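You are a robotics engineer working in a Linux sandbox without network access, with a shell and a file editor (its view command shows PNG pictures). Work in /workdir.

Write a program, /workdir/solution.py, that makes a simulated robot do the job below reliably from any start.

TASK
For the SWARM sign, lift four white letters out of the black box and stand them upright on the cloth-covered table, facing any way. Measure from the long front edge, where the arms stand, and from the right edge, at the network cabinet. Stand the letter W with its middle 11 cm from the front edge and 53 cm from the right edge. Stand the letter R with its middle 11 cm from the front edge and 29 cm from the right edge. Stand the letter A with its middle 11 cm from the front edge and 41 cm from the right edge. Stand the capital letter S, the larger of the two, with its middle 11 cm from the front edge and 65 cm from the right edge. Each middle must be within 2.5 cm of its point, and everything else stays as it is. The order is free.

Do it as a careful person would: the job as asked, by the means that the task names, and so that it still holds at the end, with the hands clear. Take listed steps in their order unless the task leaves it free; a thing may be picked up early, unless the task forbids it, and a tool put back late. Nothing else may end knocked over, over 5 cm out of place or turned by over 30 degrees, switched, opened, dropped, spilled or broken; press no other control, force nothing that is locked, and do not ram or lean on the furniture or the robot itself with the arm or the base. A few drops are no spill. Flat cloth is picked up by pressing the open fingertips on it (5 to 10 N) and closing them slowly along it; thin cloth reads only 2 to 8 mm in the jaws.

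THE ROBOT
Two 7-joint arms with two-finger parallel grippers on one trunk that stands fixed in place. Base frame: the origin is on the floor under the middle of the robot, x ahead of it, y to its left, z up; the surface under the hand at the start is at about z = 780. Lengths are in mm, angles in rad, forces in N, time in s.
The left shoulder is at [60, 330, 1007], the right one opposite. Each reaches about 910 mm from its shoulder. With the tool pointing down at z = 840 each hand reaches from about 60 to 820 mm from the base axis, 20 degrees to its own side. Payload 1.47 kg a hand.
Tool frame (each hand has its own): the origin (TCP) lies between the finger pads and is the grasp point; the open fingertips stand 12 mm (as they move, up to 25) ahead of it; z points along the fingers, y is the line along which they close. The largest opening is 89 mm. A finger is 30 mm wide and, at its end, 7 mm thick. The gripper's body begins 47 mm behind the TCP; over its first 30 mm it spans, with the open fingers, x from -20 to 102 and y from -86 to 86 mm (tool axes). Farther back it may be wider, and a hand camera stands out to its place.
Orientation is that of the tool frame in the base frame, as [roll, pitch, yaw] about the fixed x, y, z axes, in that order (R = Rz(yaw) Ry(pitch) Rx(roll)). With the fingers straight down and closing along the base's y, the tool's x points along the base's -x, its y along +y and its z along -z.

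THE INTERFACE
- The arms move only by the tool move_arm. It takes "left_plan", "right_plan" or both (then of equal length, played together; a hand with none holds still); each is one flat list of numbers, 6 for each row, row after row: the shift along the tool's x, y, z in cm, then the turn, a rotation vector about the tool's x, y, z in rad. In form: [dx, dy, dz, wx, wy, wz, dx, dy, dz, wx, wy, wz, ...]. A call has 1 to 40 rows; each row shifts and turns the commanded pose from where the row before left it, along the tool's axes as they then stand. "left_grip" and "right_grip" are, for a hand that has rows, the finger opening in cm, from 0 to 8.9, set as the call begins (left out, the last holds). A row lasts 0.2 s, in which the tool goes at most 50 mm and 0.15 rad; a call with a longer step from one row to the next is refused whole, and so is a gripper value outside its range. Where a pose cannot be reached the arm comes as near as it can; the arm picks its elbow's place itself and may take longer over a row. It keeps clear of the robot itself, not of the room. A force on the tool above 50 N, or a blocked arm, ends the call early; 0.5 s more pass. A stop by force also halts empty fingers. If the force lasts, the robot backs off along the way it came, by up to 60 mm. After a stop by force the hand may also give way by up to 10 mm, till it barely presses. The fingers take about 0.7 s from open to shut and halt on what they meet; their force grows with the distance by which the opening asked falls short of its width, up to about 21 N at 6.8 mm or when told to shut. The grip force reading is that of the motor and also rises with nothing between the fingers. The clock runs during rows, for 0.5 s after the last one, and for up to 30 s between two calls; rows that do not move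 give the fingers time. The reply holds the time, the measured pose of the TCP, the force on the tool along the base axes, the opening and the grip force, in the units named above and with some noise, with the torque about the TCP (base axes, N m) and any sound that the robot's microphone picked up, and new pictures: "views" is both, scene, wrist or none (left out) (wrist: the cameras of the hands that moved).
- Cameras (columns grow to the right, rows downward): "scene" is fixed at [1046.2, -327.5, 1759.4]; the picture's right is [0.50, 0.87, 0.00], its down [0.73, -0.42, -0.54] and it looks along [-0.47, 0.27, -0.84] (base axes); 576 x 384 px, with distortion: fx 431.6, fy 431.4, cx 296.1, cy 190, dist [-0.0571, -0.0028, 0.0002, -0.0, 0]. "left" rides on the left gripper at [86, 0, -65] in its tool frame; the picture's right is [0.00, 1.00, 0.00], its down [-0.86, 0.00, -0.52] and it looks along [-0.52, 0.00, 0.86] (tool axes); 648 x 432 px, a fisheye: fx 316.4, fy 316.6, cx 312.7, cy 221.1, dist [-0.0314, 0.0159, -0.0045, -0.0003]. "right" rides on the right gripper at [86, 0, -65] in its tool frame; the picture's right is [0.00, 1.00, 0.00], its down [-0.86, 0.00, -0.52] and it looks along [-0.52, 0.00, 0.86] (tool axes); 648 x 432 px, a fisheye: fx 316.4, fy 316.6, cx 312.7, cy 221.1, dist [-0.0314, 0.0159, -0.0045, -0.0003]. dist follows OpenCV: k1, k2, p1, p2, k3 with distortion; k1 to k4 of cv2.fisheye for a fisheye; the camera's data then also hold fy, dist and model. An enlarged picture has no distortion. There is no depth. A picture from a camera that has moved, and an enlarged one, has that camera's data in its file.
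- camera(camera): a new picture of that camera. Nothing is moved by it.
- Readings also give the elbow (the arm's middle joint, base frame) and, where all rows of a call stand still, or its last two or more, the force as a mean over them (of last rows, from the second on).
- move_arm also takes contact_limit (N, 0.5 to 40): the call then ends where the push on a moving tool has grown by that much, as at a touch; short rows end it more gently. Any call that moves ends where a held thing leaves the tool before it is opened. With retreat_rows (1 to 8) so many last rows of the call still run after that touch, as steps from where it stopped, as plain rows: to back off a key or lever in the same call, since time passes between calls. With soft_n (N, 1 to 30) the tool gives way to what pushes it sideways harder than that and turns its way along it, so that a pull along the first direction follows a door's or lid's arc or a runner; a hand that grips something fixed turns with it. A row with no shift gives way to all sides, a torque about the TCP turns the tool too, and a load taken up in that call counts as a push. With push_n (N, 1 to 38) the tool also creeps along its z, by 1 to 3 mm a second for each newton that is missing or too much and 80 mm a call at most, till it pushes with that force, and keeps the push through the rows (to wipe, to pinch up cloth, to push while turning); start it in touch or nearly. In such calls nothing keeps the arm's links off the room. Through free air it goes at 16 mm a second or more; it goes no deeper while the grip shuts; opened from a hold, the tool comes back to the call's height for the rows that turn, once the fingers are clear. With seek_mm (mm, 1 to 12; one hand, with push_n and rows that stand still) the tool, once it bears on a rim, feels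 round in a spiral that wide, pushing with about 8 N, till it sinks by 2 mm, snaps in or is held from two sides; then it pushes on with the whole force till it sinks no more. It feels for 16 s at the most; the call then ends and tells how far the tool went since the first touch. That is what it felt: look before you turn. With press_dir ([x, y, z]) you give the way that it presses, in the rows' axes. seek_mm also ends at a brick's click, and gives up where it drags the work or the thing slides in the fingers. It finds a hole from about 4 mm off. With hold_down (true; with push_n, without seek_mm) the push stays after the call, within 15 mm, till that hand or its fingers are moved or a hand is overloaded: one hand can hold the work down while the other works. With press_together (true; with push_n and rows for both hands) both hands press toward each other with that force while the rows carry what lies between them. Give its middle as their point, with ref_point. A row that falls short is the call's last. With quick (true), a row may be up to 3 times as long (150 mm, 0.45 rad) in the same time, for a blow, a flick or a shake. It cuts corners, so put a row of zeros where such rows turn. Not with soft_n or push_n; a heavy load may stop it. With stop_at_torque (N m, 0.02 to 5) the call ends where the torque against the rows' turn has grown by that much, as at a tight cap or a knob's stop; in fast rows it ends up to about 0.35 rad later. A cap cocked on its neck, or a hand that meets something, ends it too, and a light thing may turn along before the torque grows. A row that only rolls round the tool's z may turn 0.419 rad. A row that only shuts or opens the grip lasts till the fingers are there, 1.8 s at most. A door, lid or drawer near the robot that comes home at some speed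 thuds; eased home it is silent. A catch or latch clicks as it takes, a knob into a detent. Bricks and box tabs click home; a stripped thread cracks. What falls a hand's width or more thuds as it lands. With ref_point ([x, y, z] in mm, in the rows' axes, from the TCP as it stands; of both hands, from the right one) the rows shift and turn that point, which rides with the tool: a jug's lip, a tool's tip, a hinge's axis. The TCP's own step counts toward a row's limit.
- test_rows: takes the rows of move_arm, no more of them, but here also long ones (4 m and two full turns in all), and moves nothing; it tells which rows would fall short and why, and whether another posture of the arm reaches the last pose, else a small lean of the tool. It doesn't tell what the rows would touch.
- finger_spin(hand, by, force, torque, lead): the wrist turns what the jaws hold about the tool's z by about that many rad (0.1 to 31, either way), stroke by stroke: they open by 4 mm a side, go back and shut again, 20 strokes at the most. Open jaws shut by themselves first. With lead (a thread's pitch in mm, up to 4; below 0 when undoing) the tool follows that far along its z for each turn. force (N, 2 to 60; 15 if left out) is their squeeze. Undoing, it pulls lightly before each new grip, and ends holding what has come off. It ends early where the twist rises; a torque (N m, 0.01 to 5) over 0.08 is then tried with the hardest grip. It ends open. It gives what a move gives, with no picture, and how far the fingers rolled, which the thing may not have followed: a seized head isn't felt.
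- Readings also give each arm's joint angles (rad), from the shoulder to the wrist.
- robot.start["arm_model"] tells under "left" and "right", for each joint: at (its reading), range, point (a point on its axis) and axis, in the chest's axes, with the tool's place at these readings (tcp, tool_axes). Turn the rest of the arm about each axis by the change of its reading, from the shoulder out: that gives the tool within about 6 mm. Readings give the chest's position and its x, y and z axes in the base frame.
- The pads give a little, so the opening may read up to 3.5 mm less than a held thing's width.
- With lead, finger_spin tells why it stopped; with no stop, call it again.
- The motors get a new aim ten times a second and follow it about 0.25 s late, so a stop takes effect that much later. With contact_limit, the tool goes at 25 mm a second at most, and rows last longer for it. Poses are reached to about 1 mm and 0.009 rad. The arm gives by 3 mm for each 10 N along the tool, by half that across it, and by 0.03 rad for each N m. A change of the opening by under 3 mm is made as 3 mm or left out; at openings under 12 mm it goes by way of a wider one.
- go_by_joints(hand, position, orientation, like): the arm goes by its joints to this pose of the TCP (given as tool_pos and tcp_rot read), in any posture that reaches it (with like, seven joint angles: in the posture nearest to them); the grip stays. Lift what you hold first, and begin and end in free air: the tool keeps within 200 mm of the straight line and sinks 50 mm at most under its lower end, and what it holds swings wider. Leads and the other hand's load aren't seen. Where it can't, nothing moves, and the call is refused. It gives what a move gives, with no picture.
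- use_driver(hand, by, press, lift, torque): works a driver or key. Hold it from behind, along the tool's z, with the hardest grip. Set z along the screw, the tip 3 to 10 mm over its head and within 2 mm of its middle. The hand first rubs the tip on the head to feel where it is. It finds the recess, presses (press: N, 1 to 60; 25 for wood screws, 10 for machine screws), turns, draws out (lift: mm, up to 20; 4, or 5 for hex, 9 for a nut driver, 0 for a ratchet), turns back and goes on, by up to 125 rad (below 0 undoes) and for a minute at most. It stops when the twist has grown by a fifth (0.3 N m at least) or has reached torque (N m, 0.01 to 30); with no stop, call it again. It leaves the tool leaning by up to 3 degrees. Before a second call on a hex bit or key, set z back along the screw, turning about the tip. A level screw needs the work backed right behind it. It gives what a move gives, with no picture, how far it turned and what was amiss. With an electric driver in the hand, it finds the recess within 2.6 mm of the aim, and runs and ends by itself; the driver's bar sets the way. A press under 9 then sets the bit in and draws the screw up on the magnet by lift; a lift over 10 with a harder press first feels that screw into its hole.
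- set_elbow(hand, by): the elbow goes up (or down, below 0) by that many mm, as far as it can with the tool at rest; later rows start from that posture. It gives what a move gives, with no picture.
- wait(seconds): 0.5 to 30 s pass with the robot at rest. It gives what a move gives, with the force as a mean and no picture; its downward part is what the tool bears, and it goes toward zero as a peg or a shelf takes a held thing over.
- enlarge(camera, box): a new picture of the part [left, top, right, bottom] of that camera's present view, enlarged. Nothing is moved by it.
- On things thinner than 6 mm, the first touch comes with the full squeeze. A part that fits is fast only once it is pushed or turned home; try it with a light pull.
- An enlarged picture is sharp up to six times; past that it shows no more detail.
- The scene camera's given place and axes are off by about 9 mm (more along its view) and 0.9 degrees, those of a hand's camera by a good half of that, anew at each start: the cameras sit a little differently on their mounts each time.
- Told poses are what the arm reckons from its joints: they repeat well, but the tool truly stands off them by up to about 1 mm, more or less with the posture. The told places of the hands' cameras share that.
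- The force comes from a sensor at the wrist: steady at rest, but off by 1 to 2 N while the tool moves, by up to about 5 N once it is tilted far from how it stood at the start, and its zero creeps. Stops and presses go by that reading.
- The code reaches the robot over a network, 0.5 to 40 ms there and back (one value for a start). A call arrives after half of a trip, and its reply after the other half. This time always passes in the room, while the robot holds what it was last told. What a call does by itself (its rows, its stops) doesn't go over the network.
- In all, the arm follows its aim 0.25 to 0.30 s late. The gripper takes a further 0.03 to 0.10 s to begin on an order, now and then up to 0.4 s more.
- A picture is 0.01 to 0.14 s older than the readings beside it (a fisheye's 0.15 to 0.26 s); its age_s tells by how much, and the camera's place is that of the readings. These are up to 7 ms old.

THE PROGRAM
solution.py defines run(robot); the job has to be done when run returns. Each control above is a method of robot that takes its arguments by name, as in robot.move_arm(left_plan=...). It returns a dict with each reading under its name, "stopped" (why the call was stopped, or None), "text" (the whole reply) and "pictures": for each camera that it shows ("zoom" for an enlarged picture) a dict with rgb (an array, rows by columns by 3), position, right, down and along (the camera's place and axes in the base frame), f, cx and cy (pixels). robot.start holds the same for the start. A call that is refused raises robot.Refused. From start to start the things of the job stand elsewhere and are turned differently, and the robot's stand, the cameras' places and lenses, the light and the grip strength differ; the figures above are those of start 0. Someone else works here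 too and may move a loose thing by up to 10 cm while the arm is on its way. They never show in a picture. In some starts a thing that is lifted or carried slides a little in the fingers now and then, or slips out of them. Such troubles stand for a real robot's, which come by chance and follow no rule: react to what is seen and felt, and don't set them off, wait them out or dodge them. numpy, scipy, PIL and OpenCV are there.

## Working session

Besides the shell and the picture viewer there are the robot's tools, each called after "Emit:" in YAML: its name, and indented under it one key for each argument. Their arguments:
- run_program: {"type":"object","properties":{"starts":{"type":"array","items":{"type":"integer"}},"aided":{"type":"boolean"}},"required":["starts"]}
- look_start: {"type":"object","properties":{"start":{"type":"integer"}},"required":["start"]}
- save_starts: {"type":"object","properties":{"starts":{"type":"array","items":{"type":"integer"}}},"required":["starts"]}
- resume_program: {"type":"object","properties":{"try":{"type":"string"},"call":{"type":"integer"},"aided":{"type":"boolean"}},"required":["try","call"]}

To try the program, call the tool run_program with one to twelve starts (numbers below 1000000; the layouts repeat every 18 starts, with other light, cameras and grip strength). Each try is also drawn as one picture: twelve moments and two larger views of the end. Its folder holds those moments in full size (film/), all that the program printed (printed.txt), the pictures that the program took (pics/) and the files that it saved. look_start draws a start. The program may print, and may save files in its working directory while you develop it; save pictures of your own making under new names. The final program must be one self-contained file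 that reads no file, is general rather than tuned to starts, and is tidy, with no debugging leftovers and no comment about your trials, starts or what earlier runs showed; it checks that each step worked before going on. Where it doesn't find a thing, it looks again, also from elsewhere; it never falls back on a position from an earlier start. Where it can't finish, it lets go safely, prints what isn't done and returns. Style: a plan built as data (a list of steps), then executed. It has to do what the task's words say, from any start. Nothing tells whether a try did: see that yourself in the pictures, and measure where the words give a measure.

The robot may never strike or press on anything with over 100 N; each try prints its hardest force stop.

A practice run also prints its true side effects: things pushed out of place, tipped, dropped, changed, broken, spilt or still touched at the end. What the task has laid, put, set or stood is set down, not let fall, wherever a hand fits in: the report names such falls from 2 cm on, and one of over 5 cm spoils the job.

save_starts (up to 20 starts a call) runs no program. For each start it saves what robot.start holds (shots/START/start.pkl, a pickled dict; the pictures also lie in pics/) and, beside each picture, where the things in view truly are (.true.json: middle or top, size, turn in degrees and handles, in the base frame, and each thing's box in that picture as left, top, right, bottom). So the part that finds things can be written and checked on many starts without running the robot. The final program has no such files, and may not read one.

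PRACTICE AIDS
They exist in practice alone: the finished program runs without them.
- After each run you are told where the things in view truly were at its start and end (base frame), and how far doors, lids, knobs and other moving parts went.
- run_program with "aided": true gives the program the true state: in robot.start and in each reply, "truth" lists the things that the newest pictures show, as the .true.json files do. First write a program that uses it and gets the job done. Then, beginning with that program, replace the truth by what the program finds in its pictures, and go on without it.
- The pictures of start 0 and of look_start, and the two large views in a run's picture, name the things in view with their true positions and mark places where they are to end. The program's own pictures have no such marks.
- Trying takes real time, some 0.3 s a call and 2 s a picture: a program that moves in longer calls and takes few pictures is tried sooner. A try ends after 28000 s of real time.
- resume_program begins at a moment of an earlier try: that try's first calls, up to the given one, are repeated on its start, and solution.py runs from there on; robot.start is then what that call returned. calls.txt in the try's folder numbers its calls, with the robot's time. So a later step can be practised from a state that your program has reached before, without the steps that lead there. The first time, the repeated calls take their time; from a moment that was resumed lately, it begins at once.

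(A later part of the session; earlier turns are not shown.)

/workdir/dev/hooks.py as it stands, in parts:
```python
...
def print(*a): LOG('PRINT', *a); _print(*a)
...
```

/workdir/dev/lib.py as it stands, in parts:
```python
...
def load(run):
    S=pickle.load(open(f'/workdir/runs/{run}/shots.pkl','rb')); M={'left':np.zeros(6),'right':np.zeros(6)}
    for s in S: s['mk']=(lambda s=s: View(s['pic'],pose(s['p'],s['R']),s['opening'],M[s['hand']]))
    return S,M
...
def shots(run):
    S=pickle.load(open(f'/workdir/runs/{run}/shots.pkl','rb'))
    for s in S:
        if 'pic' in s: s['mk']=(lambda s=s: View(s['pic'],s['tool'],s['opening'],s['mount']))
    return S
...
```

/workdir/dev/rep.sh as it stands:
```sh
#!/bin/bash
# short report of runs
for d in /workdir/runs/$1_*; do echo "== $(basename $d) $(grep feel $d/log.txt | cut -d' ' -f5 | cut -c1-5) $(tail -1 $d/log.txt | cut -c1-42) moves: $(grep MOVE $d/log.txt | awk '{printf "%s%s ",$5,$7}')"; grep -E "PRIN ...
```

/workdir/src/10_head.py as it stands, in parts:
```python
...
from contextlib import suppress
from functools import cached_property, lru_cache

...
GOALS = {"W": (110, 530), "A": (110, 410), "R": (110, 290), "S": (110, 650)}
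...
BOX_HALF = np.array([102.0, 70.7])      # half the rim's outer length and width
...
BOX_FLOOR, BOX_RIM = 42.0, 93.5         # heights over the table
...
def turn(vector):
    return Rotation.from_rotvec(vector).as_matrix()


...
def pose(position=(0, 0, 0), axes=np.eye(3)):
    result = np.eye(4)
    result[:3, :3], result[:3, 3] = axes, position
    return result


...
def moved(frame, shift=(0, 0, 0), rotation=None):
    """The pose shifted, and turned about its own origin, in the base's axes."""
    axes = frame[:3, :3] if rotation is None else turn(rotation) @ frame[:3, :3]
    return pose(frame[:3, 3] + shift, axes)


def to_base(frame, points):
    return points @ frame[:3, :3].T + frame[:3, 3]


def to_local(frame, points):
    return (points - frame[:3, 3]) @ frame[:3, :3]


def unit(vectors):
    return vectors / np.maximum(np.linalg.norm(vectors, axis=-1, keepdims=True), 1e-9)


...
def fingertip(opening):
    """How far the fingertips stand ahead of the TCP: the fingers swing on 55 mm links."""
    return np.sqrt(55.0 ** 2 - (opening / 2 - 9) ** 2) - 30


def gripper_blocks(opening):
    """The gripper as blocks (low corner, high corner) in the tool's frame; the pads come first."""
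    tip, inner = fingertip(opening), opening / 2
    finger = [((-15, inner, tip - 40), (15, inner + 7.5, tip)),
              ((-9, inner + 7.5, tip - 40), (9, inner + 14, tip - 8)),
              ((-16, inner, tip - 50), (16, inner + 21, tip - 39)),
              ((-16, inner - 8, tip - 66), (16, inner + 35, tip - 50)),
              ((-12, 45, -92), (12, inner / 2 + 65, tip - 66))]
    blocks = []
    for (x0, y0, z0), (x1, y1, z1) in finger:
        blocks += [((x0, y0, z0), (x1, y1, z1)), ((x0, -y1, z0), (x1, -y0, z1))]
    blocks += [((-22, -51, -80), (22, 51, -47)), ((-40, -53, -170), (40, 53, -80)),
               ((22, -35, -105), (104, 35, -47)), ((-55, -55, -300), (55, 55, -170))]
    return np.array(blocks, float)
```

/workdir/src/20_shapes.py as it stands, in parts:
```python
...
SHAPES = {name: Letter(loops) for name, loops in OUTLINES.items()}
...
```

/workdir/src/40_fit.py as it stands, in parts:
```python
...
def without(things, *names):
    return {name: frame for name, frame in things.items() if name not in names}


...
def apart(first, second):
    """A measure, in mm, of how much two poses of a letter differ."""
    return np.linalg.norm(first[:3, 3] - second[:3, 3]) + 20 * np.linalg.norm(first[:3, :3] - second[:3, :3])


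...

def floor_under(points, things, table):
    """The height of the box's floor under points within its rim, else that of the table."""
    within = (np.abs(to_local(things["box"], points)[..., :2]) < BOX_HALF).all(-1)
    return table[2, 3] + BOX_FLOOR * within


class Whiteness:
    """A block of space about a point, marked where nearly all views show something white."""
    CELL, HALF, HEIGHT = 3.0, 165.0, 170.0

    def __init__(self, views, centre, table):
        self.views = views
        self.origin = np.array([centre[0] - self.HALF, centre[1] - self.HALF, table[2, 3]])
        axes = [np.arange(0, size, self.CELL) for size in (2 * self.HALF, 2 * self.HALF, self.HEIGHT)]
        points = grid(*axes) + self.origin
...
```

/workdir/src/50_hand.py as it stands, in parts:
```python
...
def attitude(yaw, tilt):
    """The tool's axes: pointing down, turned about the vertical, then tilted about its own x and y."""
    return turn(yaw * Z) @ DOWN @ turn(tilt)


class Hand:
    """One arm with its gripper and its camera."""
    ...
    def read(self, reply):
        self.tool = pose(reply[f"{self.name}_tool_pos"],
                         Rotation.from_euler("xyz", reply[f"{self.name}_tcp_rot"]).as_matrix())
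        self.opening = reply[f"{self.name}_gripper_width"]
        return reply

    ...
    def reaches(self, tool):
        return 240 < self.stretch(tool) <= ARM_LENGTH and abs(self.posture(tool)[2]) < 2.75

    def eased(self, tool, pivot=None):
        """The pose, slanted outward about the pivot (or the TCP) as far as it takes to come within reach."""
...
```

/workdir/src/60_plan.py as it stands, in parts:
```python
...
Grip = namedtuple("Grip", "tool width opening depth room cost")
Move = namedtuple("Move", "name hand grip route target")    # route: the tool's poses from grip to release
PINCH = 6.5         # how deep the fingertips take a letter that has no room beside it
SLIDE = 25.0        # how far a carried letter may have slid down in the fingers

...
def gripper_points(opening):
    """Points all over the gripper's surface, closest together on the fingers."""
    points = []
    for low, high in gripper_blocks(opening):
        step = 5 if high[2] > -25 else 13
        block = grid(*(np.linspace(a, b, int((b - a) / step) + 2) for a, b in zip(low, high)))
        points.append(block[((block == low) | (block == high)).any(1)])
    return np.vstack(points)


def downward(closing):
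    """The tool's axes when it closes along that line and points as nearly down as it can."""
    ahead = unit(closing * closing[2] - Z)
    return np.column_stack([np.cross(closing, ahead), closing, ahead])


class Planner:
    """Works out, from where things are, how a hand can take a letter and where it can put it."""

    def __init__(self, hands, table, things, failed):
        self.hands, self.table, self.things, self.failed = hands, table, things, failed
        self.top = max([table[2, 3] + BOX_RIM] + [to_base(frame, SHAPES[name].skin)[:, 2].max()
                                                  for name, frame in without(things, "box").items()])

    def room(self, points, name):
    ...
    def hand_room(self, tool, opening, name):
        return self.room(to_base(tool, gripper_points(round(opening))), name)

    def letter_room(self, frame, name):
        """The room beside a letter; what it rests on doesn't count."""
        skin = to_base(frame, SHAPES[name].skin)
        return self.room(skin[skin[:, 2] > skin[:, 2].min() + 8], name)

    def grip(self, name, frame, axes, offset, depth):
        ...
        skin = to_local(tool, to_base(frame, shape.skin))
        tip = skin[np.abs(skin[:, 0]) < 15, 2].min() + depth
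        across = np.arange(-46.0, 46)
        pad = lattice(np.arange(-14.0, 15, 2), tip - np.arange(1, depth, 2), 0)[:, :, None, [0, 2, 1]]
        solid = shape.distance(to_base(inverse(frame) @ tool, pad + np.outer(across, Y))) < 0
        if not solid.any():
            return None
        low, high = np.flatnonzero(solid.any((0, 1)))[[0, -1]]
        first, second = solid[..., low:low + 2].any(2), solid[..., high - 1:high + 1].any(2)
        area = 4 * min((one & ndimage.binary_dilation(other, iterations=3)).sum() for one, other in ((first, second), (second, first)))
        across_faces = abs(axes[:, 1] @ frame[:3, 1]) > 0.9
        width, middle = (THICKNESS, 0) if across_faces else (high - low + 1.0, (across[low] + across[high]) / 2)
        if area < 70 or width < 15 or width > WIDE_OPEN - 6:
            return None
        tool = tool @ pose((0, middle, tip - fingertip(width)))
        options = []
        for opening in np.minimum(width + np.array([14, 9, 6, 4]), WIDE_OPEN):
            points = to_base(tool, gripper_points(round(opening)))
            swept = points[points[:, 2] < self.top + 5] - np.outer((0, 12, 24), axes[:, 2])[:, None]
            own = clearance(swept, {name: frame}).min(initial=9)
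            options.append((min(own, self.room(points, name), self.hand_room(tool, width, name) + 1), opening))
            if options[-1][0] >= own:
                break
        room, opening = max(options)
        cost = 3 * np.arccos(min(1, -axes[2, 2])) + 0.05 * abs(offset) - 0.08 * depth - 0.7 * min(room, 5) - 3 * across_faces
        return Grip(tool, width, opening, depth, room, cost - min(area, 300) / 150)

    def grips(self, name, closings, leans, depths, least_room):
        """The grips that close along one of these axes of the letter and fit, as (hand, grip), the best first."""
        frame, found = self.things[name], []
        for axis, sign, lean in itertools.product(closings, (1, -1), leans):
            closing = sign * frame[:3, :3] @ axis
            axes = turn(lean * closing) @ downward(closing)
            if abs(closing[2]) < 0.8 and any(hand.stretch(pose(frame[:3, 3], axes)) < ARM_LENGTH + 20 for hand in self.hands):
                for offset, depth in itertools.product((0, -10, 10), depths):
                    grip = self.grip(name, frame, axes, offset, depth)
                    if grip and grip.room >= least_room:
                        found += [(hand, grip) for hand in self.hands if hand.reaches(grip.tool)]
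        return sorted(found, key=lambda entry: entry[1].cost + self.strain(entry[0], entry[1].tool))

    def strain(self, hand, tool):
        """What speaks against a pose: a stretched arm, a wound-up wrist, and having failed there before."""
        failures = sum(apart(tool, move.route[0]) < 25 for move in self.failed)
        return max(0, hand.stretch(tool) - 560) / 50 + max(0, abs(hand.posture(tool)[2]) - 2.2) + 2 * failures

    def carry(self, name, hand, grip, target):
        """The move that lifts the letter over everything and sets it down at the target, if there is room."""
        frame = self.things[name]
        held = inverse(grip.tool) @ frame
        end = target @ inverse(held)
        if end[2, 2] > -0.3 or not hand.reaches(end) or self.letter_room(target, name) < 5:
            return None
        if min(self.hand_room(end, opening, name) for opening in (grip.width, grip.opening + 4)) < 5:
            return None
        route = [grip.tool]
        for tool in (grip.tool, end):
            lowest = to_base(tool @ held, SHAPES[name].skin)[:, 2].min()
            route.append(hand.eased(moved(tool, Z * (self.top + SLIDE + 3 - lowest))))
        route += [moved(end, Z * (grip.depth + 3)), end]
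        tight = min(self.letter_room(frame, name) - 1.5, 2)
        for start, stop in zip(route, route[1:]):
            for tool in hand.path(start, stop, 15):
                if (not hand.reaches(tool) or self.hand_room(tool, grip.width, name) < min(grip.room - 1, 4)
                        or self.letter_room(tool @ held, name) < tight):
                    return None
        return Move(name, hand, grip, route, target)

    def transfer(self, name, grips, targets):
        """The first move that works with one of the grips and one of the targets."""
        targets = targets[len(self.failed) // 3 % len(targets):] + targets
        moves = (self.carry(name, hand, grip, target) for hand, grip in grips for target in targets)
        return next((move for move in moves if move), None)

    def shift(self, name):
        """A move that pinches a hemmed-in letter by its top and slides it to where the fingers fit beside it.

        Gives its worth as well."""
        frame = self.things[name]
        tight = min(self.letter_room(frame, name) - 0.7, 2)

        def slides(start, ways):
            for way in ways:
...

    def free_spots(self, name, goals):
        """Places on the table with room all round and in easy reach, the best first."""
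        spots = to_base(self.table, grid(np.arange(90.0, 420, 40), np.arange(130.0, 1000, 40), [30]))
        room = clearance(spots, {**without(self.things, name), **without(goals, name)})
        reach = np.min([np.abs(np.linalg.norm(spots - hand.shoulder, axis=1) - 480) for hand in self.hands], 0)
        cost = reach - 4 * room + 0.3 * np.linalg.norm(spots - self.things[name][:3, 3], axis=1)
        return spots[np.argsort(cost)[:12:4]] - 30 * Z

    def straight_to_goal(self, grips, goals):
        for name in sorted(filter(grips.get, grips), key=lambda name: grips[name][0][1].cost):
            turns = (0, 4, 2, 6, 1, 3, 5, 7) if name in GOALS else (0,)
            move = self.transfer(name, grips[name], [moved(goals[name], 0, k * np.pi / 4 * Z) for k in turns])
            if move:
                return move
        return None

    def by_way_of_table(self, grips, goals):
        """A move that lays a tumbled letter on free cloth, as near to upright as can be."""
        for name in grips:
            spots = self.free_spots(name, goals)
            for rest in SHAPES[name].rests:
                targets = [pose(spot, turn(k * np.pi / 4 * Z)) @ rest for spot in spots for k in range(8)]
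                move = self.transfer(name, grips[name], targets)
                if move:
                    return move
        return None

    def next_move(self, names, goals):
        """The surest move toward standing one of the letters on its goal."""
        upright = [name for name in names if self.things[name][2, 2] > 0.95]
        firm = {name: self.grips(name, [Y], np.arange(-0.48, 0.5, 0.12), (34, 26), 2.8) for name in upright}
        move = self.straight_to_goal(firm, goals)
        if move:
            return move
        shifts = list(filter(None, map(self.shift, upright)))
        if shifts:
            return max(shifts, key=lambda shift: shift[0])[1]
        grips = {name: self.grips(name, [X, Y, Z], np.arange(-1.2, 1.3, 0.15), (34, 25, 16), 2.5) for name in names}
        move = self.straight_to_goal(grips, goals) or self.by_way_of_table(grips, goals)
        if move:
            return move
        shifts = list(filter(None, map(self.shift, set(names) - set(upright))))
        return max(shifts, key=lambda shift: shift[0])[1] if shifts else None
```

```bash
cd /workdir/dev; cat lib.py | head -80; echo ------; cat t8.py; echo ------; cat t9.py; echo -----; cat v1.py
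```

```text
import glob,pickle,time,sys
src=''.join(open(f).read() for f in sorted(glob.glob('/workdir/src/*.py')))
exec(compile(src,'solution','exec'))
NAMES={'letter w':'W','letter a':'A','letter r':'R','capital letter s':'S','small letter s':'s','letter box':'box'}
def load(run):
    S=pickle.load(open(f'/workdir/runs/{run}/shots.pkl','rb')); M={'left':np.zeros(6),'right':np.zeros(6)}
    for s in S: s['mk']=(lambda s=s: View(s['pic'],pose(s['p'],s['R']),s['opening'],M[s['hand']]))
    return S,M
def truth(tr):
    out={}
    for t in tr:
        if t['name'] in NAMES:
            n=NAMES[t['name']]; out[n]=pose(t['centre'],turn(Z*np.radians(t['yaw'])))
            if n=='box': out[n]=moved(out[n],(0,6.2,-47))
    return out
def draw(view,things,scale=2,lines=False):
    im=cv2.resize((255*(view.picture['rgb'][:,:,::-1]/255.)**.6).astype(np.uint8),None,fx=scale,fy=scale,interpolation=cv2.INTER_CUBIC)
    if lines:
        q=np.unique(view.lines.reshape(-1,2),axis=0); q=((q[(q>0).all(1)]+.5)*scale).astype(int).clip(0,np.array(im.shape[1::-1])-1); im[q[:,1],q[:,0]]=(255,0,0)
    for n,f in things.items():
        p,t=edges_seen(n,f,without(things,n),view.camera[:3,3])
        if not len(p): continue
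        tot=edge_misses(f,p,t,view)[1]
        for u,e in zip(view.project(to_base(f,p)),tot): cv2.circle(im,tuple(((u+.5)*scale*16-8).astype(int)),18,(0,200,0) if e<1.5 else (0,0,255),-1,cv2.LINE_AA,4)
        u=view.project(f[:3,3]); cv2.putText(im,n,tuple((u*scale).astype(int)),0,.8,(255,0,255),2)
    return im
def tile(ims,n):
    ims=list(ims)
    while len(ims)%n: ims.append(ims[0]*0)
    return np.vstack([np.hstack(ims[i:i+n]) for i in range(0,len(ims),n)])
np.set_printoptions(precision=2,suppress=True,linewidth=170)

RUNS=['008_start6','008_start4','008_start7','008_start16','008_start13','008_start2','007_start10']
import os
def loadcal(run):
    S,M=load(run); f=f'/tmp/mount_{run}.pkl'
    if os.path.exists(f):
        for h,m in pickle.load(open(f,'rb')).items(): M[h][:]=m
    else:
        for h in M: calibrate([s['mk']() for s in S if s['tag']=='calib' and s['hand']==h],780)
        pickle.dump(M,open(f,'wb'))
    return S,M
def LOG(*a): pass
def shots(run):
    S=pickle.load(open(f'/workdir/runs/{run}/shots.pkl','rb'))
    for s in S:
        if 'pic' in s: s['mk']=(lambda s=s: View(s['pic'],s['tool'],s['opening'],s['mount']))
    return S
def shade(im,view,scale):
    m=cv2.resize(view.clear.astype(np.uint8),None,fx=scale,fy=scale,interpolation=cv2.INTER_NEAREST)==0
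    im[m]=im[m]*.6+np.array([90,40,0]); return im
------
from lib import *
import json
class Fake: pass
for k in map(int,sys.argv[1:]):
    rb=Fake(); rb.start=pickle.load(open(f'../shots/{k}/start.pkl','rb'))
    tr=[]
    for f in glob.glob(f'../shots/{k}/pics/*.true.json'):
        d=json.load(open(f)); tr+=d if isinstance(d,list) else d['things']
    T=truth(tr); st=[t for t in tr if 'strip' in t['name']][0]['top']
    table=pose((st[0]-149,st[1]-602.5,780)); hands=[Hand(rb,n) for n in('left','right')]
    for n,d in dict(W=(4,-51,-89),A=(-29,14,1),R=(-41,72,-89),S=(12,69,-93),s=(36,11,-2)).items():
        T[n]=pose((*(T['box'][:2,3]+np.array(d[:2])-[0,6.2]),822+SHAPES[n].half_size[2]),turn(Z*np.radians(d[2])))
    goals={n:table@pose((*g,30),turn(-Z*np.pi/2)) for n,g in GOALS.items()}
    todo=list(GOALS); out=[]
    while todo:
        t0=time.time(); m=Planner(hands,table,T,[]).next_move(todo,goals)
        if not m: out.append('STUCK '+str(todo)); break
        done=np.linalg.norm(m.target[:3,3]-goals[m.name][:3,3])<1
        g=m.grip
        out.append(f"{m.name}{m.hand.name[0]} d{g.depth} o{g.opening:.0f} r{g.room:.1f} l{np.degrees(np.arccos(min(1,-g.tool[2,2]))):.0f} st{m.hand.stretch(g.tool):.0f} "+(f"y{np.degrees(turn_vector(m.target@inverse(goals[m.name]))[2]):.0f}" if done else str((m.target-T[m.name])[:2,3].round()))+f" {time.time()-t0:.0f}s")
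        T[m.name]=m.target
        if done: todo.remove(m.name)
        if len(out)>9: break
    print(k,T['box'][:2,3].round(),' | '.join(out),flush=True)
------
from lib import *
S,M=loadcal('007_start10')
print([(t['name'],t['size']) for t in S[8]['truth'] if 'letter' in t['name']])
ims=[]
for s in S:
    if 'zoom' not in s: continue
    n=NAMES[s['tag'][6:]]; z=s['zoom']; T=truth(s['truth']); v=s['mk']()
    f,sc=fit(n,T[n],{},[v],free=True); 
    # rectify the face that looks at the camera
    side=np.sign(to_local(f,v.camera[:3,3])[1])
    g=grid(np.arange(35,-35,-.125),np.arange(-42,42,.125)); P=to_base(f,np.c_[g[:,1],np.full(len(g),20*side),g[:,0]])
    zc=pose(z['position'],np.column_stack([z[k] for k in('right','down','along')])); zc=v.camera@inverse(v.told)@zc
    L=to_local(zc,P); u=np.c_[z['cx']+z['f']*L[:,0]/L[:,2],z['cy']+z['f']*L[:,1]/L[:,2]].astype(np.float32).reshape(560,672,2)
    im=cv2.remap(z['rgb'][:,:,::-1].copy(),u[...,0],u[...,1],cv2.INTER_CUBIC); im=cv2.normalize(im,None,0,255,cv2.NORM_MINMAX)
    for lp in OUTLINES[n]: cv2.polylines(im,[(np.c_[np.array(lp)[:,0]+42,35-np.array(lp)[:,1]]*8).astype(np.int32)],True,(0,0,255),1)
    for t in range(-40,41,10): cv2.line(im,((t+42)*8,0),((t+42)*8,15),(255,0,0)); cv2.line(im,(0,(35-t)*8),(15,(35-t)*8),(255,0,0))
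    print(n,sc,f[:3,3]-T[n][:3,3]); ims.append(im)
cv2.imwrite('/tmp/a.png',tile(ims,3))
-----
from lib import *
ims=[]
for a in sys.argv[1:]:
    run,ns=a.split(':'); S={s['n']:s for s in shots(run) if 'pic' in s}
    for n in map(int,ns.split(',')):
        s=S[n]; v=s['mk'](); ims.append(shade(draw(v,s['things'],1.5),v,1.5))
cv2.imwrite('/tmp/a.png',tile(ims,2))
```

```bash
cd /workdir; dev/rep.sh 010 | cut -c1-220; grep -v '   \. ' runs/010_start7/log.txt | tail -22 | cut -c1-260
```

```text
== 010_start0 0.611 191 366 [656] table [ 365.1 -515.5  780. ] moves: Wd34 Ad11.5 Ad34 Sd6.5 Sd34 Rd6.5 Rd34 
== 010_start1 0.211 192 378 [652] table [ 361. -519.  780.] [a moves: Wd34 Ad11.5 Ad34 Rd6.5 Rd34 Sd34 Rd26 
112 213 [458] PRINT Looking again: R is not where it was expected.
== 010_start10 0.311 191 394 [692] table [ 314. -418.  780.] [a moves: Wd34 Ad11.5 Ad34 Sd6.5 Sd34 Rd6.5 Rd34 
== 010_start11 0.311 191 347 [645] table [ 362. -468.  780.] [a moves: Wd34 Ad11.5 Ad34 Sd6.5 Sd34 Rd6.5 Rd34 
== 010_start12 0.211 213 421 [729] table [ 314. -469.  780.] [a moves: Wd34 Ad11.5 Ad34 Sd6.5 Sd34 Sd34 Rd6.5 Rd34 
117 229 [494] PRINT Looking again: S is not where it was expected.
== 010_start2 0.311 192 366 [674] table [ 314. -517.  780.] [a moves: Wd34 Ad11.5 Ad34 Sd6.5 Sd34 Rd6.5 Rd34 
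== 010_start4 0.111 225 409 [721] table [ 365.1 -517.5  780. ] moves: Wd34 Ad11.5 Ad34 Sd6.5 Sd34 Rd6.5 Rd34 Rd6.5 Rd34 
148 265 [537] PRINT Looking again: R is not where it was expected.
== 010_start5 0.411 243 477 [796] table [ 314. -518.  780.] [a moves: Wd34 Ad11.5 Ad34 Sd6.5 Sd34 Rd6.5 Rd34 Rd34 
51 118 [327] PRINT Looking again: W is not where it was expected.
175 333 [645] PRINT Looking again: the left hand did not get there: stopped in row 4 (left hand): the held thing left the tool; the commanded pose is now the measured one.
== 010_start6 0.611 191 390 [677] table [ 362. -417.  780.] [a moves: Wd34 Ad11.5 Ad34 Sd6.5 Sd34 Rd6.5 Rd34 
== 010_start7 0.411 224 465 [813] table [ 362. -467.  780.] [a moves: Wd34 Ad11.5 Ad34 Wd6.5 Wd34 Sd6.5 Sd34 Rd6.5 Rd34 
37 83 [253] PRINT Looking again: W is not where it was expected.
120 258 [521] PRINT Looking again: the right hand did not get there: stopped in row 27 (right hand): the held thing left the tool; the commanded pose is now the measured one.
223 447 [803] PRINT Could not stand the letters on their places: no way was found to take W.
224 465 [813] PRINT Not in place: W.
== 010_start8 0.311 216 405 [726] table [ 363. -468.  780.] [a moves: Wd34 Ad11.5 Ad34 Rd6.5 Rd34 Sd34 Sd34 
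145 254 [531] PRINT Looking again: S is not where it was expected.
== 010_start9 0.411 221 428 [727] table [ 362. -518.  780.] [a moves: Wd34 Ad11.5 Ad34 Ad34 Rd6.5 Sd34 Rd26 
47 97 [251] PRINT Looking again: the right hand did not get there: stopped in row 1 (right hand): the held thing left the tool; the commanded pose is now the measured one.
99 194 [416] PRINT Looking again: the right hand did not get there: stopped in row 12 (right hand): the held thing left the tool; the commanded pose is now the measured one.
139 298 [575]    at box[588.3   0.7 780. ] W[-0.3  0.7  0. ]up[ 0. -1.  0.] S[-0.7  0.7  0. ] s[-1.   0.6 -0.4] R[-0.6  0.6  0. ] A[-0.4  1.3  0. ]
139 298 [582] MOVE S left d6.5 w40 o44 r2.0 lean0->0 st545 [600.3  63.6 899.4] -> [610.3  63.1 852. ] up [-0.  0.  1.]
143 313 [604] confirm S [ 0.5 -2.7] 2.8 0.64 [] False
147 317 [610] confirm S [-0.4 -0. ] 1.2 0.64 [(0.32), (0.31)] False
156 327 [629] confirm S [0.  1.2] 1.3 0.73 [(0.22)] False
156 327 [631] MOVE S left d34 w40 o49 r3.8 lean0->0 st547 [610.3  64.3 871.9] -> [472. 183. 810.] up [0. 0. 1.]
161 336 [642] confirm S [0.2 1. ] 1.0 0.68 [(0.35), (0.23)] False
165 342 [649] confirm S [-0.6  0.1] 1.7 0.75 [(0.4), (0.36), (0.33)] False
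175 358 [677] confirm S [0.1 0.4] 0.5 0.84 [] False
175 358 [686] MOVE R left d6.5 w40 o54 r3.0 lean0->0 st496 [547.4  70.1 899.4] -> [574.4  55.9 852. ] up [-0. -0.  1.]
180 374 [698] confirm R [0.3 0.9] 1.0 0.84 [(0.4), (0.39), (0.22)] False
184 377 [703] confirm R [ 0.1 -0.3] 0.4 0.82 [(0.21), (0.46)] False
193 388 [716] confirm R [-0.3 -0.7] 0.8 0.87 [(0.4), (0.67)] False
193 388 [717] MOVE R left d34 w40 o54 r7.0 lean0->0 st517 [574.   58.7 871.9] -> [ 472. -177.  810.] up [0. 0. 1.]
198 394 [724] confirm R [-0.1 -0. ] 0.1 0.84 [(0.36), (0.66)] False
202 400 [730] confirm R [0.  0.7] 0.8 0.78 [(0.28), (0.34)] False
212 416 [752] confirm R [ 0.2 -2.3] 2.4 0.89 [(0.46), (0.36)] False
223 447 [794] stock [477.7  -4.3 820. ] [{'W': (0.8), 'A': (0.8)}]
223 447 [794]    at box[589.5   0.2 780. ] S[0.1 0.4 0. ] s[-1.   0.6 -0.4] R[0.2 0.7 0. ] W[ 0.1 -0.4  0. ]up[ 0. -1.  0.] A[ 0.  -0.2  0. ]
223 447 [803] PRINT Could not stand the letters on their places: no way was found to take W.
224 465 [813] PRINT Not in place: W.
224 465 [813] table [ 362. -467.  780.] [array([ -0.8,   0.9, -13.8,   0.1,  -0. ,  -0.3]), array([ 3.9,  5. , -9.9,  0.3, -0.1, -0.3])]
```

```bash
cd /workdir/dev; cat > t10.py <<'EOF'
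# offline: tumbled letter on free cloth -> goal
from lib import *
class Fake: pass
rb=Fake(); rb.start=pickle.load(open('../shots/7/start.pkl','rb'))
rec=[s for s in shots('010_start7') if 'stock' in s][-1]
table=rec['table']; hands=[Hand(rb,n) for n in('left','right')]
goals={n:table@pose((*g,30),turn(-Z*np.pi/2)) for n,g in GOALS.items()}
rng=np.random.default_rng(0)
def desc(m):
    g=m.grip
    return f"{m.hand.name[0]} ax{np.abs(g.tool[:3,1]@T[m.name][:3,:3]).argmax()} d{g.depth} w{g.width:.0f} l{np.degrees(np.arccos(min(1,-g.tool[2,2]))):.0f}>{np.degrees(np.arccos(min(1,-m.route[-1][2,2]))):.0f} {m.target[:2,3].round()} up{m.target[2,:3].round(1)}"
for n in sys.argv[1]:
  for k,rest in enumerate(SHAPES[n].rests):
    if k==0: continue
    T={m:g for m,g in goals.items()}; T['box']=rec['after']['box']; T['s']=rec['after']['s']
    T[n]=pose((600,-180,780),turn(Z*rng.uniform(0,6.3)))@rest; out=[]
    for it in range(5):
        t0=time.time(); m=Planner(hands,table,T,[]).next_move([n],goals)
        if not m: out.append(f'STUCK {time.time()-t0:.0f}s'); break
        out.append(desc(m)+f' {time.time()-t0:.0f}s'); T[n]=m.target
        if np.linalg.norm(m.target[:3,3]-goals[n][:3,3])<1: break
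    print(n,rest[2,:3].round(2),' | '.join(out),flush=True)
EOF
(timeout 550 python t10.py WA > /tmp/o1 2>&1 &) ; timeout 550 python t10.py RS > /tmp/o2 2>&1; sleep 5; cat /tmp/o1 /tmp/o2
```

```text
W [-0.98  0.    0.21] r ax1 d34 w40 l9>69 [472.  63.] up[0. 0. 1.] 5s
W [0.98 0.   0.21] r ax1 d34 w40 l9>69 [472.  63.] up[0. 0. 1.] 6s
W [0. 1. 0.] r ax0 d34 w75 l26>64 [472.  63.] up[0. 0. 1.] 6s
W [ 0. -1.  0.] r ax0 d34 w69 l0>0 [ 492. -337.] up[ 0. -1.  0.] 7s | r ax0 d25 w73 l26>64 [472.  63.] up[0. 0. 1.] 5s
W [-0.  0. -1.] r ax1 d34 w40 l34>68 [ 492. -337.] up[-1.   0.   0.2] 6s | r ax1 d34 w40 l9>69 [472.  63.] up[0. 0. 1.] 5s
A [0. 1. 0.] r ax0 d34 w55 l0>0 [ 492. -337.] up[0. 1. 0.] 3s | r ax0 d34 w55 l0>0 [ 492. -337.] up[0. 1. 0.] 3s | r ax0 d34 w55 l0>0 [ 492. -337.] up[0. 1. 0.] 3s | r ax0 d34 w55 l0>0 [ 492. -337.] up[0. 1. 0.] 3s | r ax0 d34 w55 l0>0 [ 492. -337.] up[0. 1. 0.] 3s
R [0. 1. 0.] r ax2 d34 w59 l0>0 [ 492. -257.] up[0. 1. 0.] 5s | r ax0 d34 w54 l26>64 [ 472. -177.] up[0. 0. 1.] 5s
R [ 0. -1.  0.] r ax0 d25 w54 l43>47 [ 472. -177.] up[0. 0. 1.] 6s
R [1. 0. 0.] r ax1 d34 w40 l52>38 [ 472. -177.] up[0. 0. 1.] 6s
R [-1.    0.   -0.06] r ax1 d16 w40 l26>68 [ 472. -177.] up[0. 0. 1.] 6s
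R [-0.  0. -1.] r ax0 d16 w56 l26>64 [ 492. -257.] up[0. 1. 0.] 5s | r ax0 d34 w54 l26>64 [ 472. -177.] up[0. 0. 1.] 5s
S [0. 1. 0.] r ax0 d34 w49 l26>64 [472. 183.] up[0. 0. 1.] 5s
S [ 0. -1.  0.] r ax0 d34 w49 l26>64 [472. 183.] up[0. 0. 1.] 5s
S [-1.    0.   -0.06] r ax1 d34 w40 l26>68 [472. 183.] up[0. 0. 1.] 6s
S [ 1.    0.   -0.08] r ax1 d16 w40 l26>69 [472. 183.] up[0. 0. 1.] 6s
```

```bash
cd /workdir; cat /tmp/o1 | tail -4; python - <<'EOF'
import re
p='src/10_head.py'; s=open(p).read()
s=s.replace('''    """The gripper as blocks (low corner, high corner) in the tool's frame; the pads come first."""''','''    """The gripper and the wrist as blocks (low corner, high corner) in the tool's frame, the pads first."""''')
s=s.replace('''((22, -35, -105), (104, 35, -47)), ((-55, -55, -300), (55, 55, -170))]''','''((22, -35, -105), (104, 35, -47)), ((-55, -55, -205), (55, 55, -170)),
               ((-110, -110, -290), (110, 110, -205))]''')
open(p,'w').write(s)

p='src/60_plan.py'; s=open(p).read()
s=s.replace('''        step = 5 if high[2] > -25 else 13
''','''        step = 5 if high[2] > -25 else 13 if high[2] > -150 else 28
''')
s=s.replace('''        first, second = solid[..., low:low + 2].any(2), solid[..., high - 1:high + 1].any(2)
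        area = 4 * min((one & ndimage.binary_dilation(other, iterations=3)).sum() for one, other in ((first, second), (second, first)))
''','''        touches = solid[..., low:low + 3].any(2), solid[..., high - 2:high + 1].any(2)
        area = 4 * min((one & ndimage.binary_dilation(other, iterations=3)).sum()
                       for one, other in itertools.permutations(touches))
''')
s=s.replace("if area < 70 or width < 15","if area < 60 or width < 15")
old=s[s.index("    def shift(self, name):"):s.index("    def free_spots(")]
new='''    def presses(self, name):
        """Ways to press the fingertips on top of a letter, as (hand, grip), the best first."""
        skin, found = to_base(self.things[name], SHAPES[name].skin), []
        top = skin[skin[:, 2] > skin[:, 2].max() - 3].mean(0)
        for hand, yaw in itertools.product(self.hands, np.arange(0, 2 * np.pi, np.pi / 6)):
            tool = hand.eased(pose(top + Z * fingertip(TIP_GAP), attitude(yaw, 0 * Y)), top)
            tool = moved(tool, Z * (top[2] - to_base(tool, gripper_points(TIP_GAP))[:, 2].min()))
            room = self.hand_room(tool, TIP_GAP, name)
            if room > 3 and hand.reaches(tool):
                found.append((hand, Grip(tool, TIP_GAP, TIP_GAP, 0, room, 5 * slant(tool) - 0.2 * min(room, 12))))
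        return self.ranked(found)

    def courses(self, name, hand, grip):
        """The ways, straight or with one bend, along which the hand can slide the letter: lists of shifts."""
        frame = self.things[name]
        tight = min(self.letter_room(frame, name) - 0.7, 2)

        def slides(start, ways):
            for way in ways:
                for distance in (4, 7, 10, 14, 18, 23, 29, 36, 44, 53, 63, 75, 88, 100, 112, 125):
                    shift = start + distance * way
                    tool = moved(grip.tool, shift)
                    if (self.letter_room(moved(frame, shift), name) < tight or not hand.reaches(tool)
                            or self.hand_room(tool, grip.width, name) < 1):
                        break
                    yield shift

        ways = [turn(k * np.pi / 8 * Z) @ unit(grip.tool[:3, 1] * (1, 1, 0)) for k in range(16)]
        return ([[end] for end in slides(0, ways)]
                + [[bend, end] for bend in slides(0, ways[4::8]) for end in slides(bend, ways[::8])])

    def shift(self, name, holds):
        """The best move, with its worth, that slides a hemmed-in letter to where the fingers fit beside it."""
        frame, options = self.things[name], []
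        closings = [frame[:3, k] for k in ((1,) if abs(frame[2, 1]) < 0.7 else (0, 2))]
        for hand, hold in dict(reversed(holds)).items():
            for course in self.courses(name, hand, hold):
                target, end = moved(frame, course[-1]), moved(hold.tool, course[-1])
                grips = filter(None, (self.grip(name, target, downward(closing), 0, 30) for closing in closings))
                grip = max(grips, key=lambda grip: grip.room, default=None)
                if grip and grip.room > 3 and self.hand_room(end, hold.opening, name) > 1.2:
                    lift = Z * min(hold.depth, 3)
                    route = [hold.tool] + [moved(hold.tool, shift + lift) for shift in [0, *course]] + [end]
                    worth = (min(grip.room, 5) + 0.3 * min(self.letter_room(target, name), 5 if hold.depth else 20)
                             - hold.cost - 0.02 * np.linalg.norm(course[-1]) - 0.5 * len(course)
                             - self.strain(hand, grip.tool))
                    options.append((worth, Move(name, hand, hold, route, target)))
        return max(options, key=lambda option: option[0], default=None)

    def make_room(self, names):
        """A move that frees one of the letters: pinched by its top if that can be, else drawn by the fingertips."""
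        pinches = [partial(self.grips, closings=closings, leans=np.arange(-0.36, 0.4, 0.09),
                           depths=(PINCH, PINCH + 5), least_room=1.2) for closings in ([Y], [X, Z])]
        for holds in pinches + [self.presses]:
            options = list(filter(None, (self.shift(name, holds(name)) for name in names)))
            if options:
                return max(options, key=lambda option: option[0])[1]
        return None

'''
s=s.replace(old,new)
s=s.replace('''        return sorted(found, key=lambda entry: entry[1].cost + self.strain(entry[0], entry[1].tool))
''','''        return self.ranked(found)

    def ranked(self, holds):
        return sorted(holds, key=lambda entry: entry[1].cost + self.strain(entry[0], entry[1].tool))
''')
s=s.replace("3 * np.arccos(min(1, -axes[2, 2])) +","3 * slant(tool) +")
s=s.replace('''class Planner:''','''def slant(tool):
    return np.arccos(min(1, -tool[2, 2]))


class Planner:''')
s=s.replace('''SLIDE = 25.0 ''','''TIP_GAP = 14        # the opening with which the fingertips draw a letter along
SLIDE = 25.0 ''')
old=s[s.index("        move = self.straight_to_goal(firm, goals)"):]
new='''        move = self.straight_to_goal(firm, goals) or self.make_room(upright)
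        if move:
            return move
        grips = {name: self.grips(name, [X, Y, Z], np.arange(-1.2, 1.3, 0.15), (34, 25, 16), 2.5) for name in names}
        return (self.straight_to_goal(grips, goals) or self.by_way_of_table(grips, goals)
                or self.make_room([name for name in names if name not in upright]))

'''
s=s.replace(old,new)
open(p,'w').write(s)
p='src/10_head.py'; s=open(p).read()
s=s.replace("from functools import cached_property, lru_cache","from functools import cached_property, lru_cache, partial")
open(p,'w').write(s)
EOF
cd dev; (timeout 550 python t10.py WA > /tmp/o1 2>&1 &) ; timeout 550 python t10.py RS > /tmp/o2 2>&1; sleep 35; cat /tmp/o1 /tmp/o2
```

```text
A [ 0. -1.  0.] r ax0 d34 w55 l0>0 [ 492. -337.] up[ 0. -1.  0.] 4s | r ax0 d34 w55 l0>0 [ 492. -337.] up[ 0. -1.  0.] 3s | r ax0 d34 w55 l0>0 [ 492. -337.] up[ 0. -1.  0.] 3s | r ax0 d34 w55 l0>0 [ 492. -337.] up[ 0. -1.  0.] 3s | r ax0 d34 w55 l0>0 [ 492. -337.] up[ 0. -1.  0.] 3s
A [ 0.94  0.   -0.34] r ax1 d34 w40 l0>0 [ 492. -337.] up[ 0.9  0.  -0.3] 5s | l ax1 d34 w40 l69>41 [472. -57.] up[0. 0. 1.] 4s
A [-0.94  0.   -0.34] r ax2 d34 w60 l32>64 [ 492. -337.] up[0. 1. 0.] 7s | r ax0 d34 w55 l0>0 [ 492. -337.] up[0. 1. 0.] 3s | r ax0 d34 w55 l0>0 [ 492. -337.] up[0. 1. 0.] 3s | r ax0 d34 w55 l0>0 [ 492. -337.] up[0. 1. 0.] 3s | r ax0 d34 w55 l0>0 [ 492. -337.] up[0. 1. 0.] 3s
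A [-0.  0. -1.] r ax0 d34 w63 l26>64 [ 492. -337.] up[ 0. -1.  0.] 7s | r ax0 d34 w55 l0>0 [ 492. -337.] up[ 0. -1.  0.] 3s | r ax0 d34 w55 l0>0 [ 492. -337.] up[ 0. -1.  0.] 3s | r ax0 d34 w55 l0>0 [ 492. -337.] up[ 0. -1.  0.] 3s | r ax0 d34 w55 l0>0 [ 492. -337.] up[ 0. -1.  0.] 3s
W [-0.98  0.    0.21] r ax1 d34 w40 l9>69 [472.  63.] up[0. 0. 1.] 5s
W [0.98 0.   0.21] r ax1 d34 w40 l9>69 [472.  63.] up[0. 0. 1.] 6s
W [0. 1. 0.] r ax0 d34 w75 l26>64 [472.  63.] up[0. 0. 1.] 7s
W [ 0. -1.  0.] r ax0 d34 w69 l0>0 [ 492. -337.] up[ 0. -1.  0.] 9s | r ax0 d25 w73 l26>64 [472.  63.] up[0. 0. 1.] 6s
W [-0.  0. -1.] r ax1 d34 w40 l34>68 [ 492. -337.] up[-1.   0.   0.2] 6s | r ax1 d34 w40 l9>69 [472.  63.] up[0. 0. 1.] 5s
A [0. 1. 0.] r ax0 d34 w55 l26>64 [472. -57.] up[0. 0. 1.] 5s
A [ 0. -1.  0.] r ax0 d34 w55 l26>64 [472. -57.] up[0. 0. 1.] 5s
A [ 0.94  0.   -0.34] r ax1 d34 w40 l0>0 [ 492. -337.] up[ 0.9  0.  -0.3] 6s | l ax1 d16 w40 l60>50 [472. -57.] up[0. 0. 1.] 6s
A [-0.94  0.   -0.34] r ax2 d34 w60 l32>64 [ 492. -337.] up[0. 1. 0.] 8s | r ax0 d34 w55 l26>64 [472. -57.] up[0. 0. 1.] 4s
A [-0.  0. -1.] r ax0 d34 w63 l26>64 [ 492. -337.] up[ 0. -1.  0.] 7s | r ax0 d25 w39 l43>47 [472. -57.] up[0. 0. 1.] 5s
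R [0. 1. 0.] r ax2 d34 w59 l0>0 [ 492. -257.] up[0. 1. 0.] 6s | r ax0 d34 w54 l26>64 [ 472. -177.] up[0. 0. 1.] 5s
R [ 0. -1.  0.] r ax0 d25 w54 l43>47 [ 472. -177.] up[0. 0. 1.] 7s
R [1. 0. 0.] r ax1 d34 w40 l52>38 [ 472. -177.] up[0. 0. 1.] 6s
R [-1.    0.   -0.06] r ax1 d16 w40 l26>68 [ 472. -177.] up[0. 0. 1.] 5s
R [-0.  0. -1.] r ax0 d16 w56 l26>64 [ 492. -257.] up[0. 1. 0.] 6s | r ax0 d34 w54 l26>64 [ 472. -177.] up[0. 0. 1.] 5s
S [0. 1. 0.] r ax0 d34 w49 l26>64 [472. 183.] up[0. 0. 1.] 6s
S [ 0. -1.  0.] r ax0 d34 w49 l26>64 [472. 183.] up[0. 0. 1.] 6s
S [-1.    0.   -0.06] r ax1 d34 w40 l26>68 [472. 183.] up[0. 0. 1.] 7s
S [ 1.    0.   -0.08] r ax1 d16 w40 l26>69 [472. 183.] up[0. 0. 1.] 6s
```

```bash
cd /workdir; python - <<'EOF'
p='src/60_plan.py'; s=open(p).read()
old=s[s.index("    def make_room(self, names):"):s.index("    def free_spots(")]
new='''    def make_room(self, names, *ways_to_hold):
        """The best move that frees one of the letters, with the first way to hold them that serves."""
        for holds in ways_to_hold:
            options = list(filter(None, (self.shift(name, holds(name)) for name in names)))
            if options:
                return max(options, key=lambda option: option[0])[1]
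        return None

'''
s=s.replace(old,new)
old=s[s.index("    def straight_to_goal("):]
new='''    def straight_to_goal(self, grips, goals):
        """A move that stands one of the letters on its goal, square to the row if that can be."""
        for name in sorted(filter(grips.get, grips), key=lambda name: grips[name][0][1].cost):
            turns = (0, 4, 2, 6, 1, 3, 5, 7) if name in GOALS else (0,)
            move = self.transfer(name, grips[name], [moved(goals[name], 0, k * np.pi / 4 * Z) for k in turns])
            if move:
                return move
        return None

    def by_way_of_table(self, grips, goals):
        """A move that lays a tumbled letter on free cloth, as near to upright as can be."""
        for name in grips:
            spots = self.free_spots(name, goals)
            for rest in SHAPES[name].rests:
                targets = [pose(spot, turn(k * np.pi / 4 * Z)) @ rest for spot in spots for k in range(8)]
                move = self.transfer(name, grips[name], targets)
                if move:
                    return move
        return None

    def move_for(self, names, goals):
        """The surest move toward standing one of these letters on its goal."""
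        upright = [name for name in names if self.things[name][2, 2] > 0.95]
        tumbled = [name for name in names if name not in upright]
        pinches = [partial(self.grips, closings=closings, leans=np.arange(-0.36, 0.4, 0.09),
                           depths=(PINCH, PINCH + 5), least_room=1.2) for closings in ([Y], [X, Z])]
        firm = {name: self.grips(name, [Y], np.arange(-0.48, 0.5, 0.12), (34, 26), 2.8) for name in upright}
        move = self.straight_to_goal(firm, goals) or self.make_room(upright, *pinches)
        if move:
            return move
        grips = {name: self.grips(name, [X, Y, Z], np.arange(-1.2, 1.3, 0.15), (34, 25, 16), 2.5) for name in names}
        return (self.straight_to_goal(grips, goals) or self.by_way_of_table(without(grips, *upright), goals)
                or self.make_room(tumbled, *pinches, self.presses) or self.make_room(upright, self.presses))

    def next_move(self, names, goals):
        """Strays come first, as they may be in the way; then the box; last the letter that was to stay in it."""
        def rank(name):
            return name not in GOALS, in_box(self.things[name][:3, 3], self.things)

        groups = itertools.groupby(sorted(names, key=rank), rank)
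        return next(filter(None, (self.move_for(list(group), goals) for _, group in groups)), None)

'''
s=s.replace(old,new)
s=s.replace('''        targets = targets[len(self.failed) // 3 % len(targets):] + targets
        moves = (self.carry(name, hand, grip, target) for hand, grip in grips for target in targets)
        return next((move for move in moves if move), None)
''','''        moves = (self.carry(name, hand, grip, target) for hand, grip in grips for target in targets)
        return next(filter(None, moves), None)
''')
s=s.replace('''        if end[2, 2] > -0.3 or not hand.reaches(end) or self.letter_room(target, name) < 5:
            return None
''','''        if end[2, 2] > -0.3 or not hand.reaches(end) or self.letter_room(target, name) < 5:
            return None
        if sum(move.hand is hand and apart(end, move.route[-1]) < 15 for move in self.failed) > 1:
            return None
''')
open(p,'w').write(s)

p='src/40_fit.py'; s=open(p).read()
old=s[s.index("def floor_under("):s.index("class Whiteness")]
new='''def in_box(points, things):
    return (np.abs(to_local(things["box"], points)[..., :2]) < BOX_HALF).all(-1)


def floor_under(points, things, table):
    """The height of the box's floor under points within its rim, else that of the table."""
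    return table[2, 3] + BOX_FLOOR * in_box(points, things)


'''
s=s.replace(old,new); open(p,'w').write(s)
EOF
grep -n "failed" src/*.py
```

```text
src/60_plan.py:34:    def __init__(self, hands, table, things, failed):
src/60_plan.py:35:        self.hands, self.table, self.things, self.failed = hands, table, things, failed
src/60_plan.py:101:        """What speaks against a pose: a stretched arm, a wound-up wrist, and having failed there before."""
src/60_plan.py:102:        failures = sum(apart(tool, move.route[0]) < 25 for move in self.failed)
src/60_plan.py:112:        if sum(move.hand is hand and apart(end, move.route[-1]) < 15 for move in self.failed) > 1:
src/70_job.py:16:        self.parked, self.failed = set(), []
src/70_job.py:261:            planner = Planner(self.hands, self.table, self.things, self.failed)
src/70_job.py:277:                self.failed.append(move)
```

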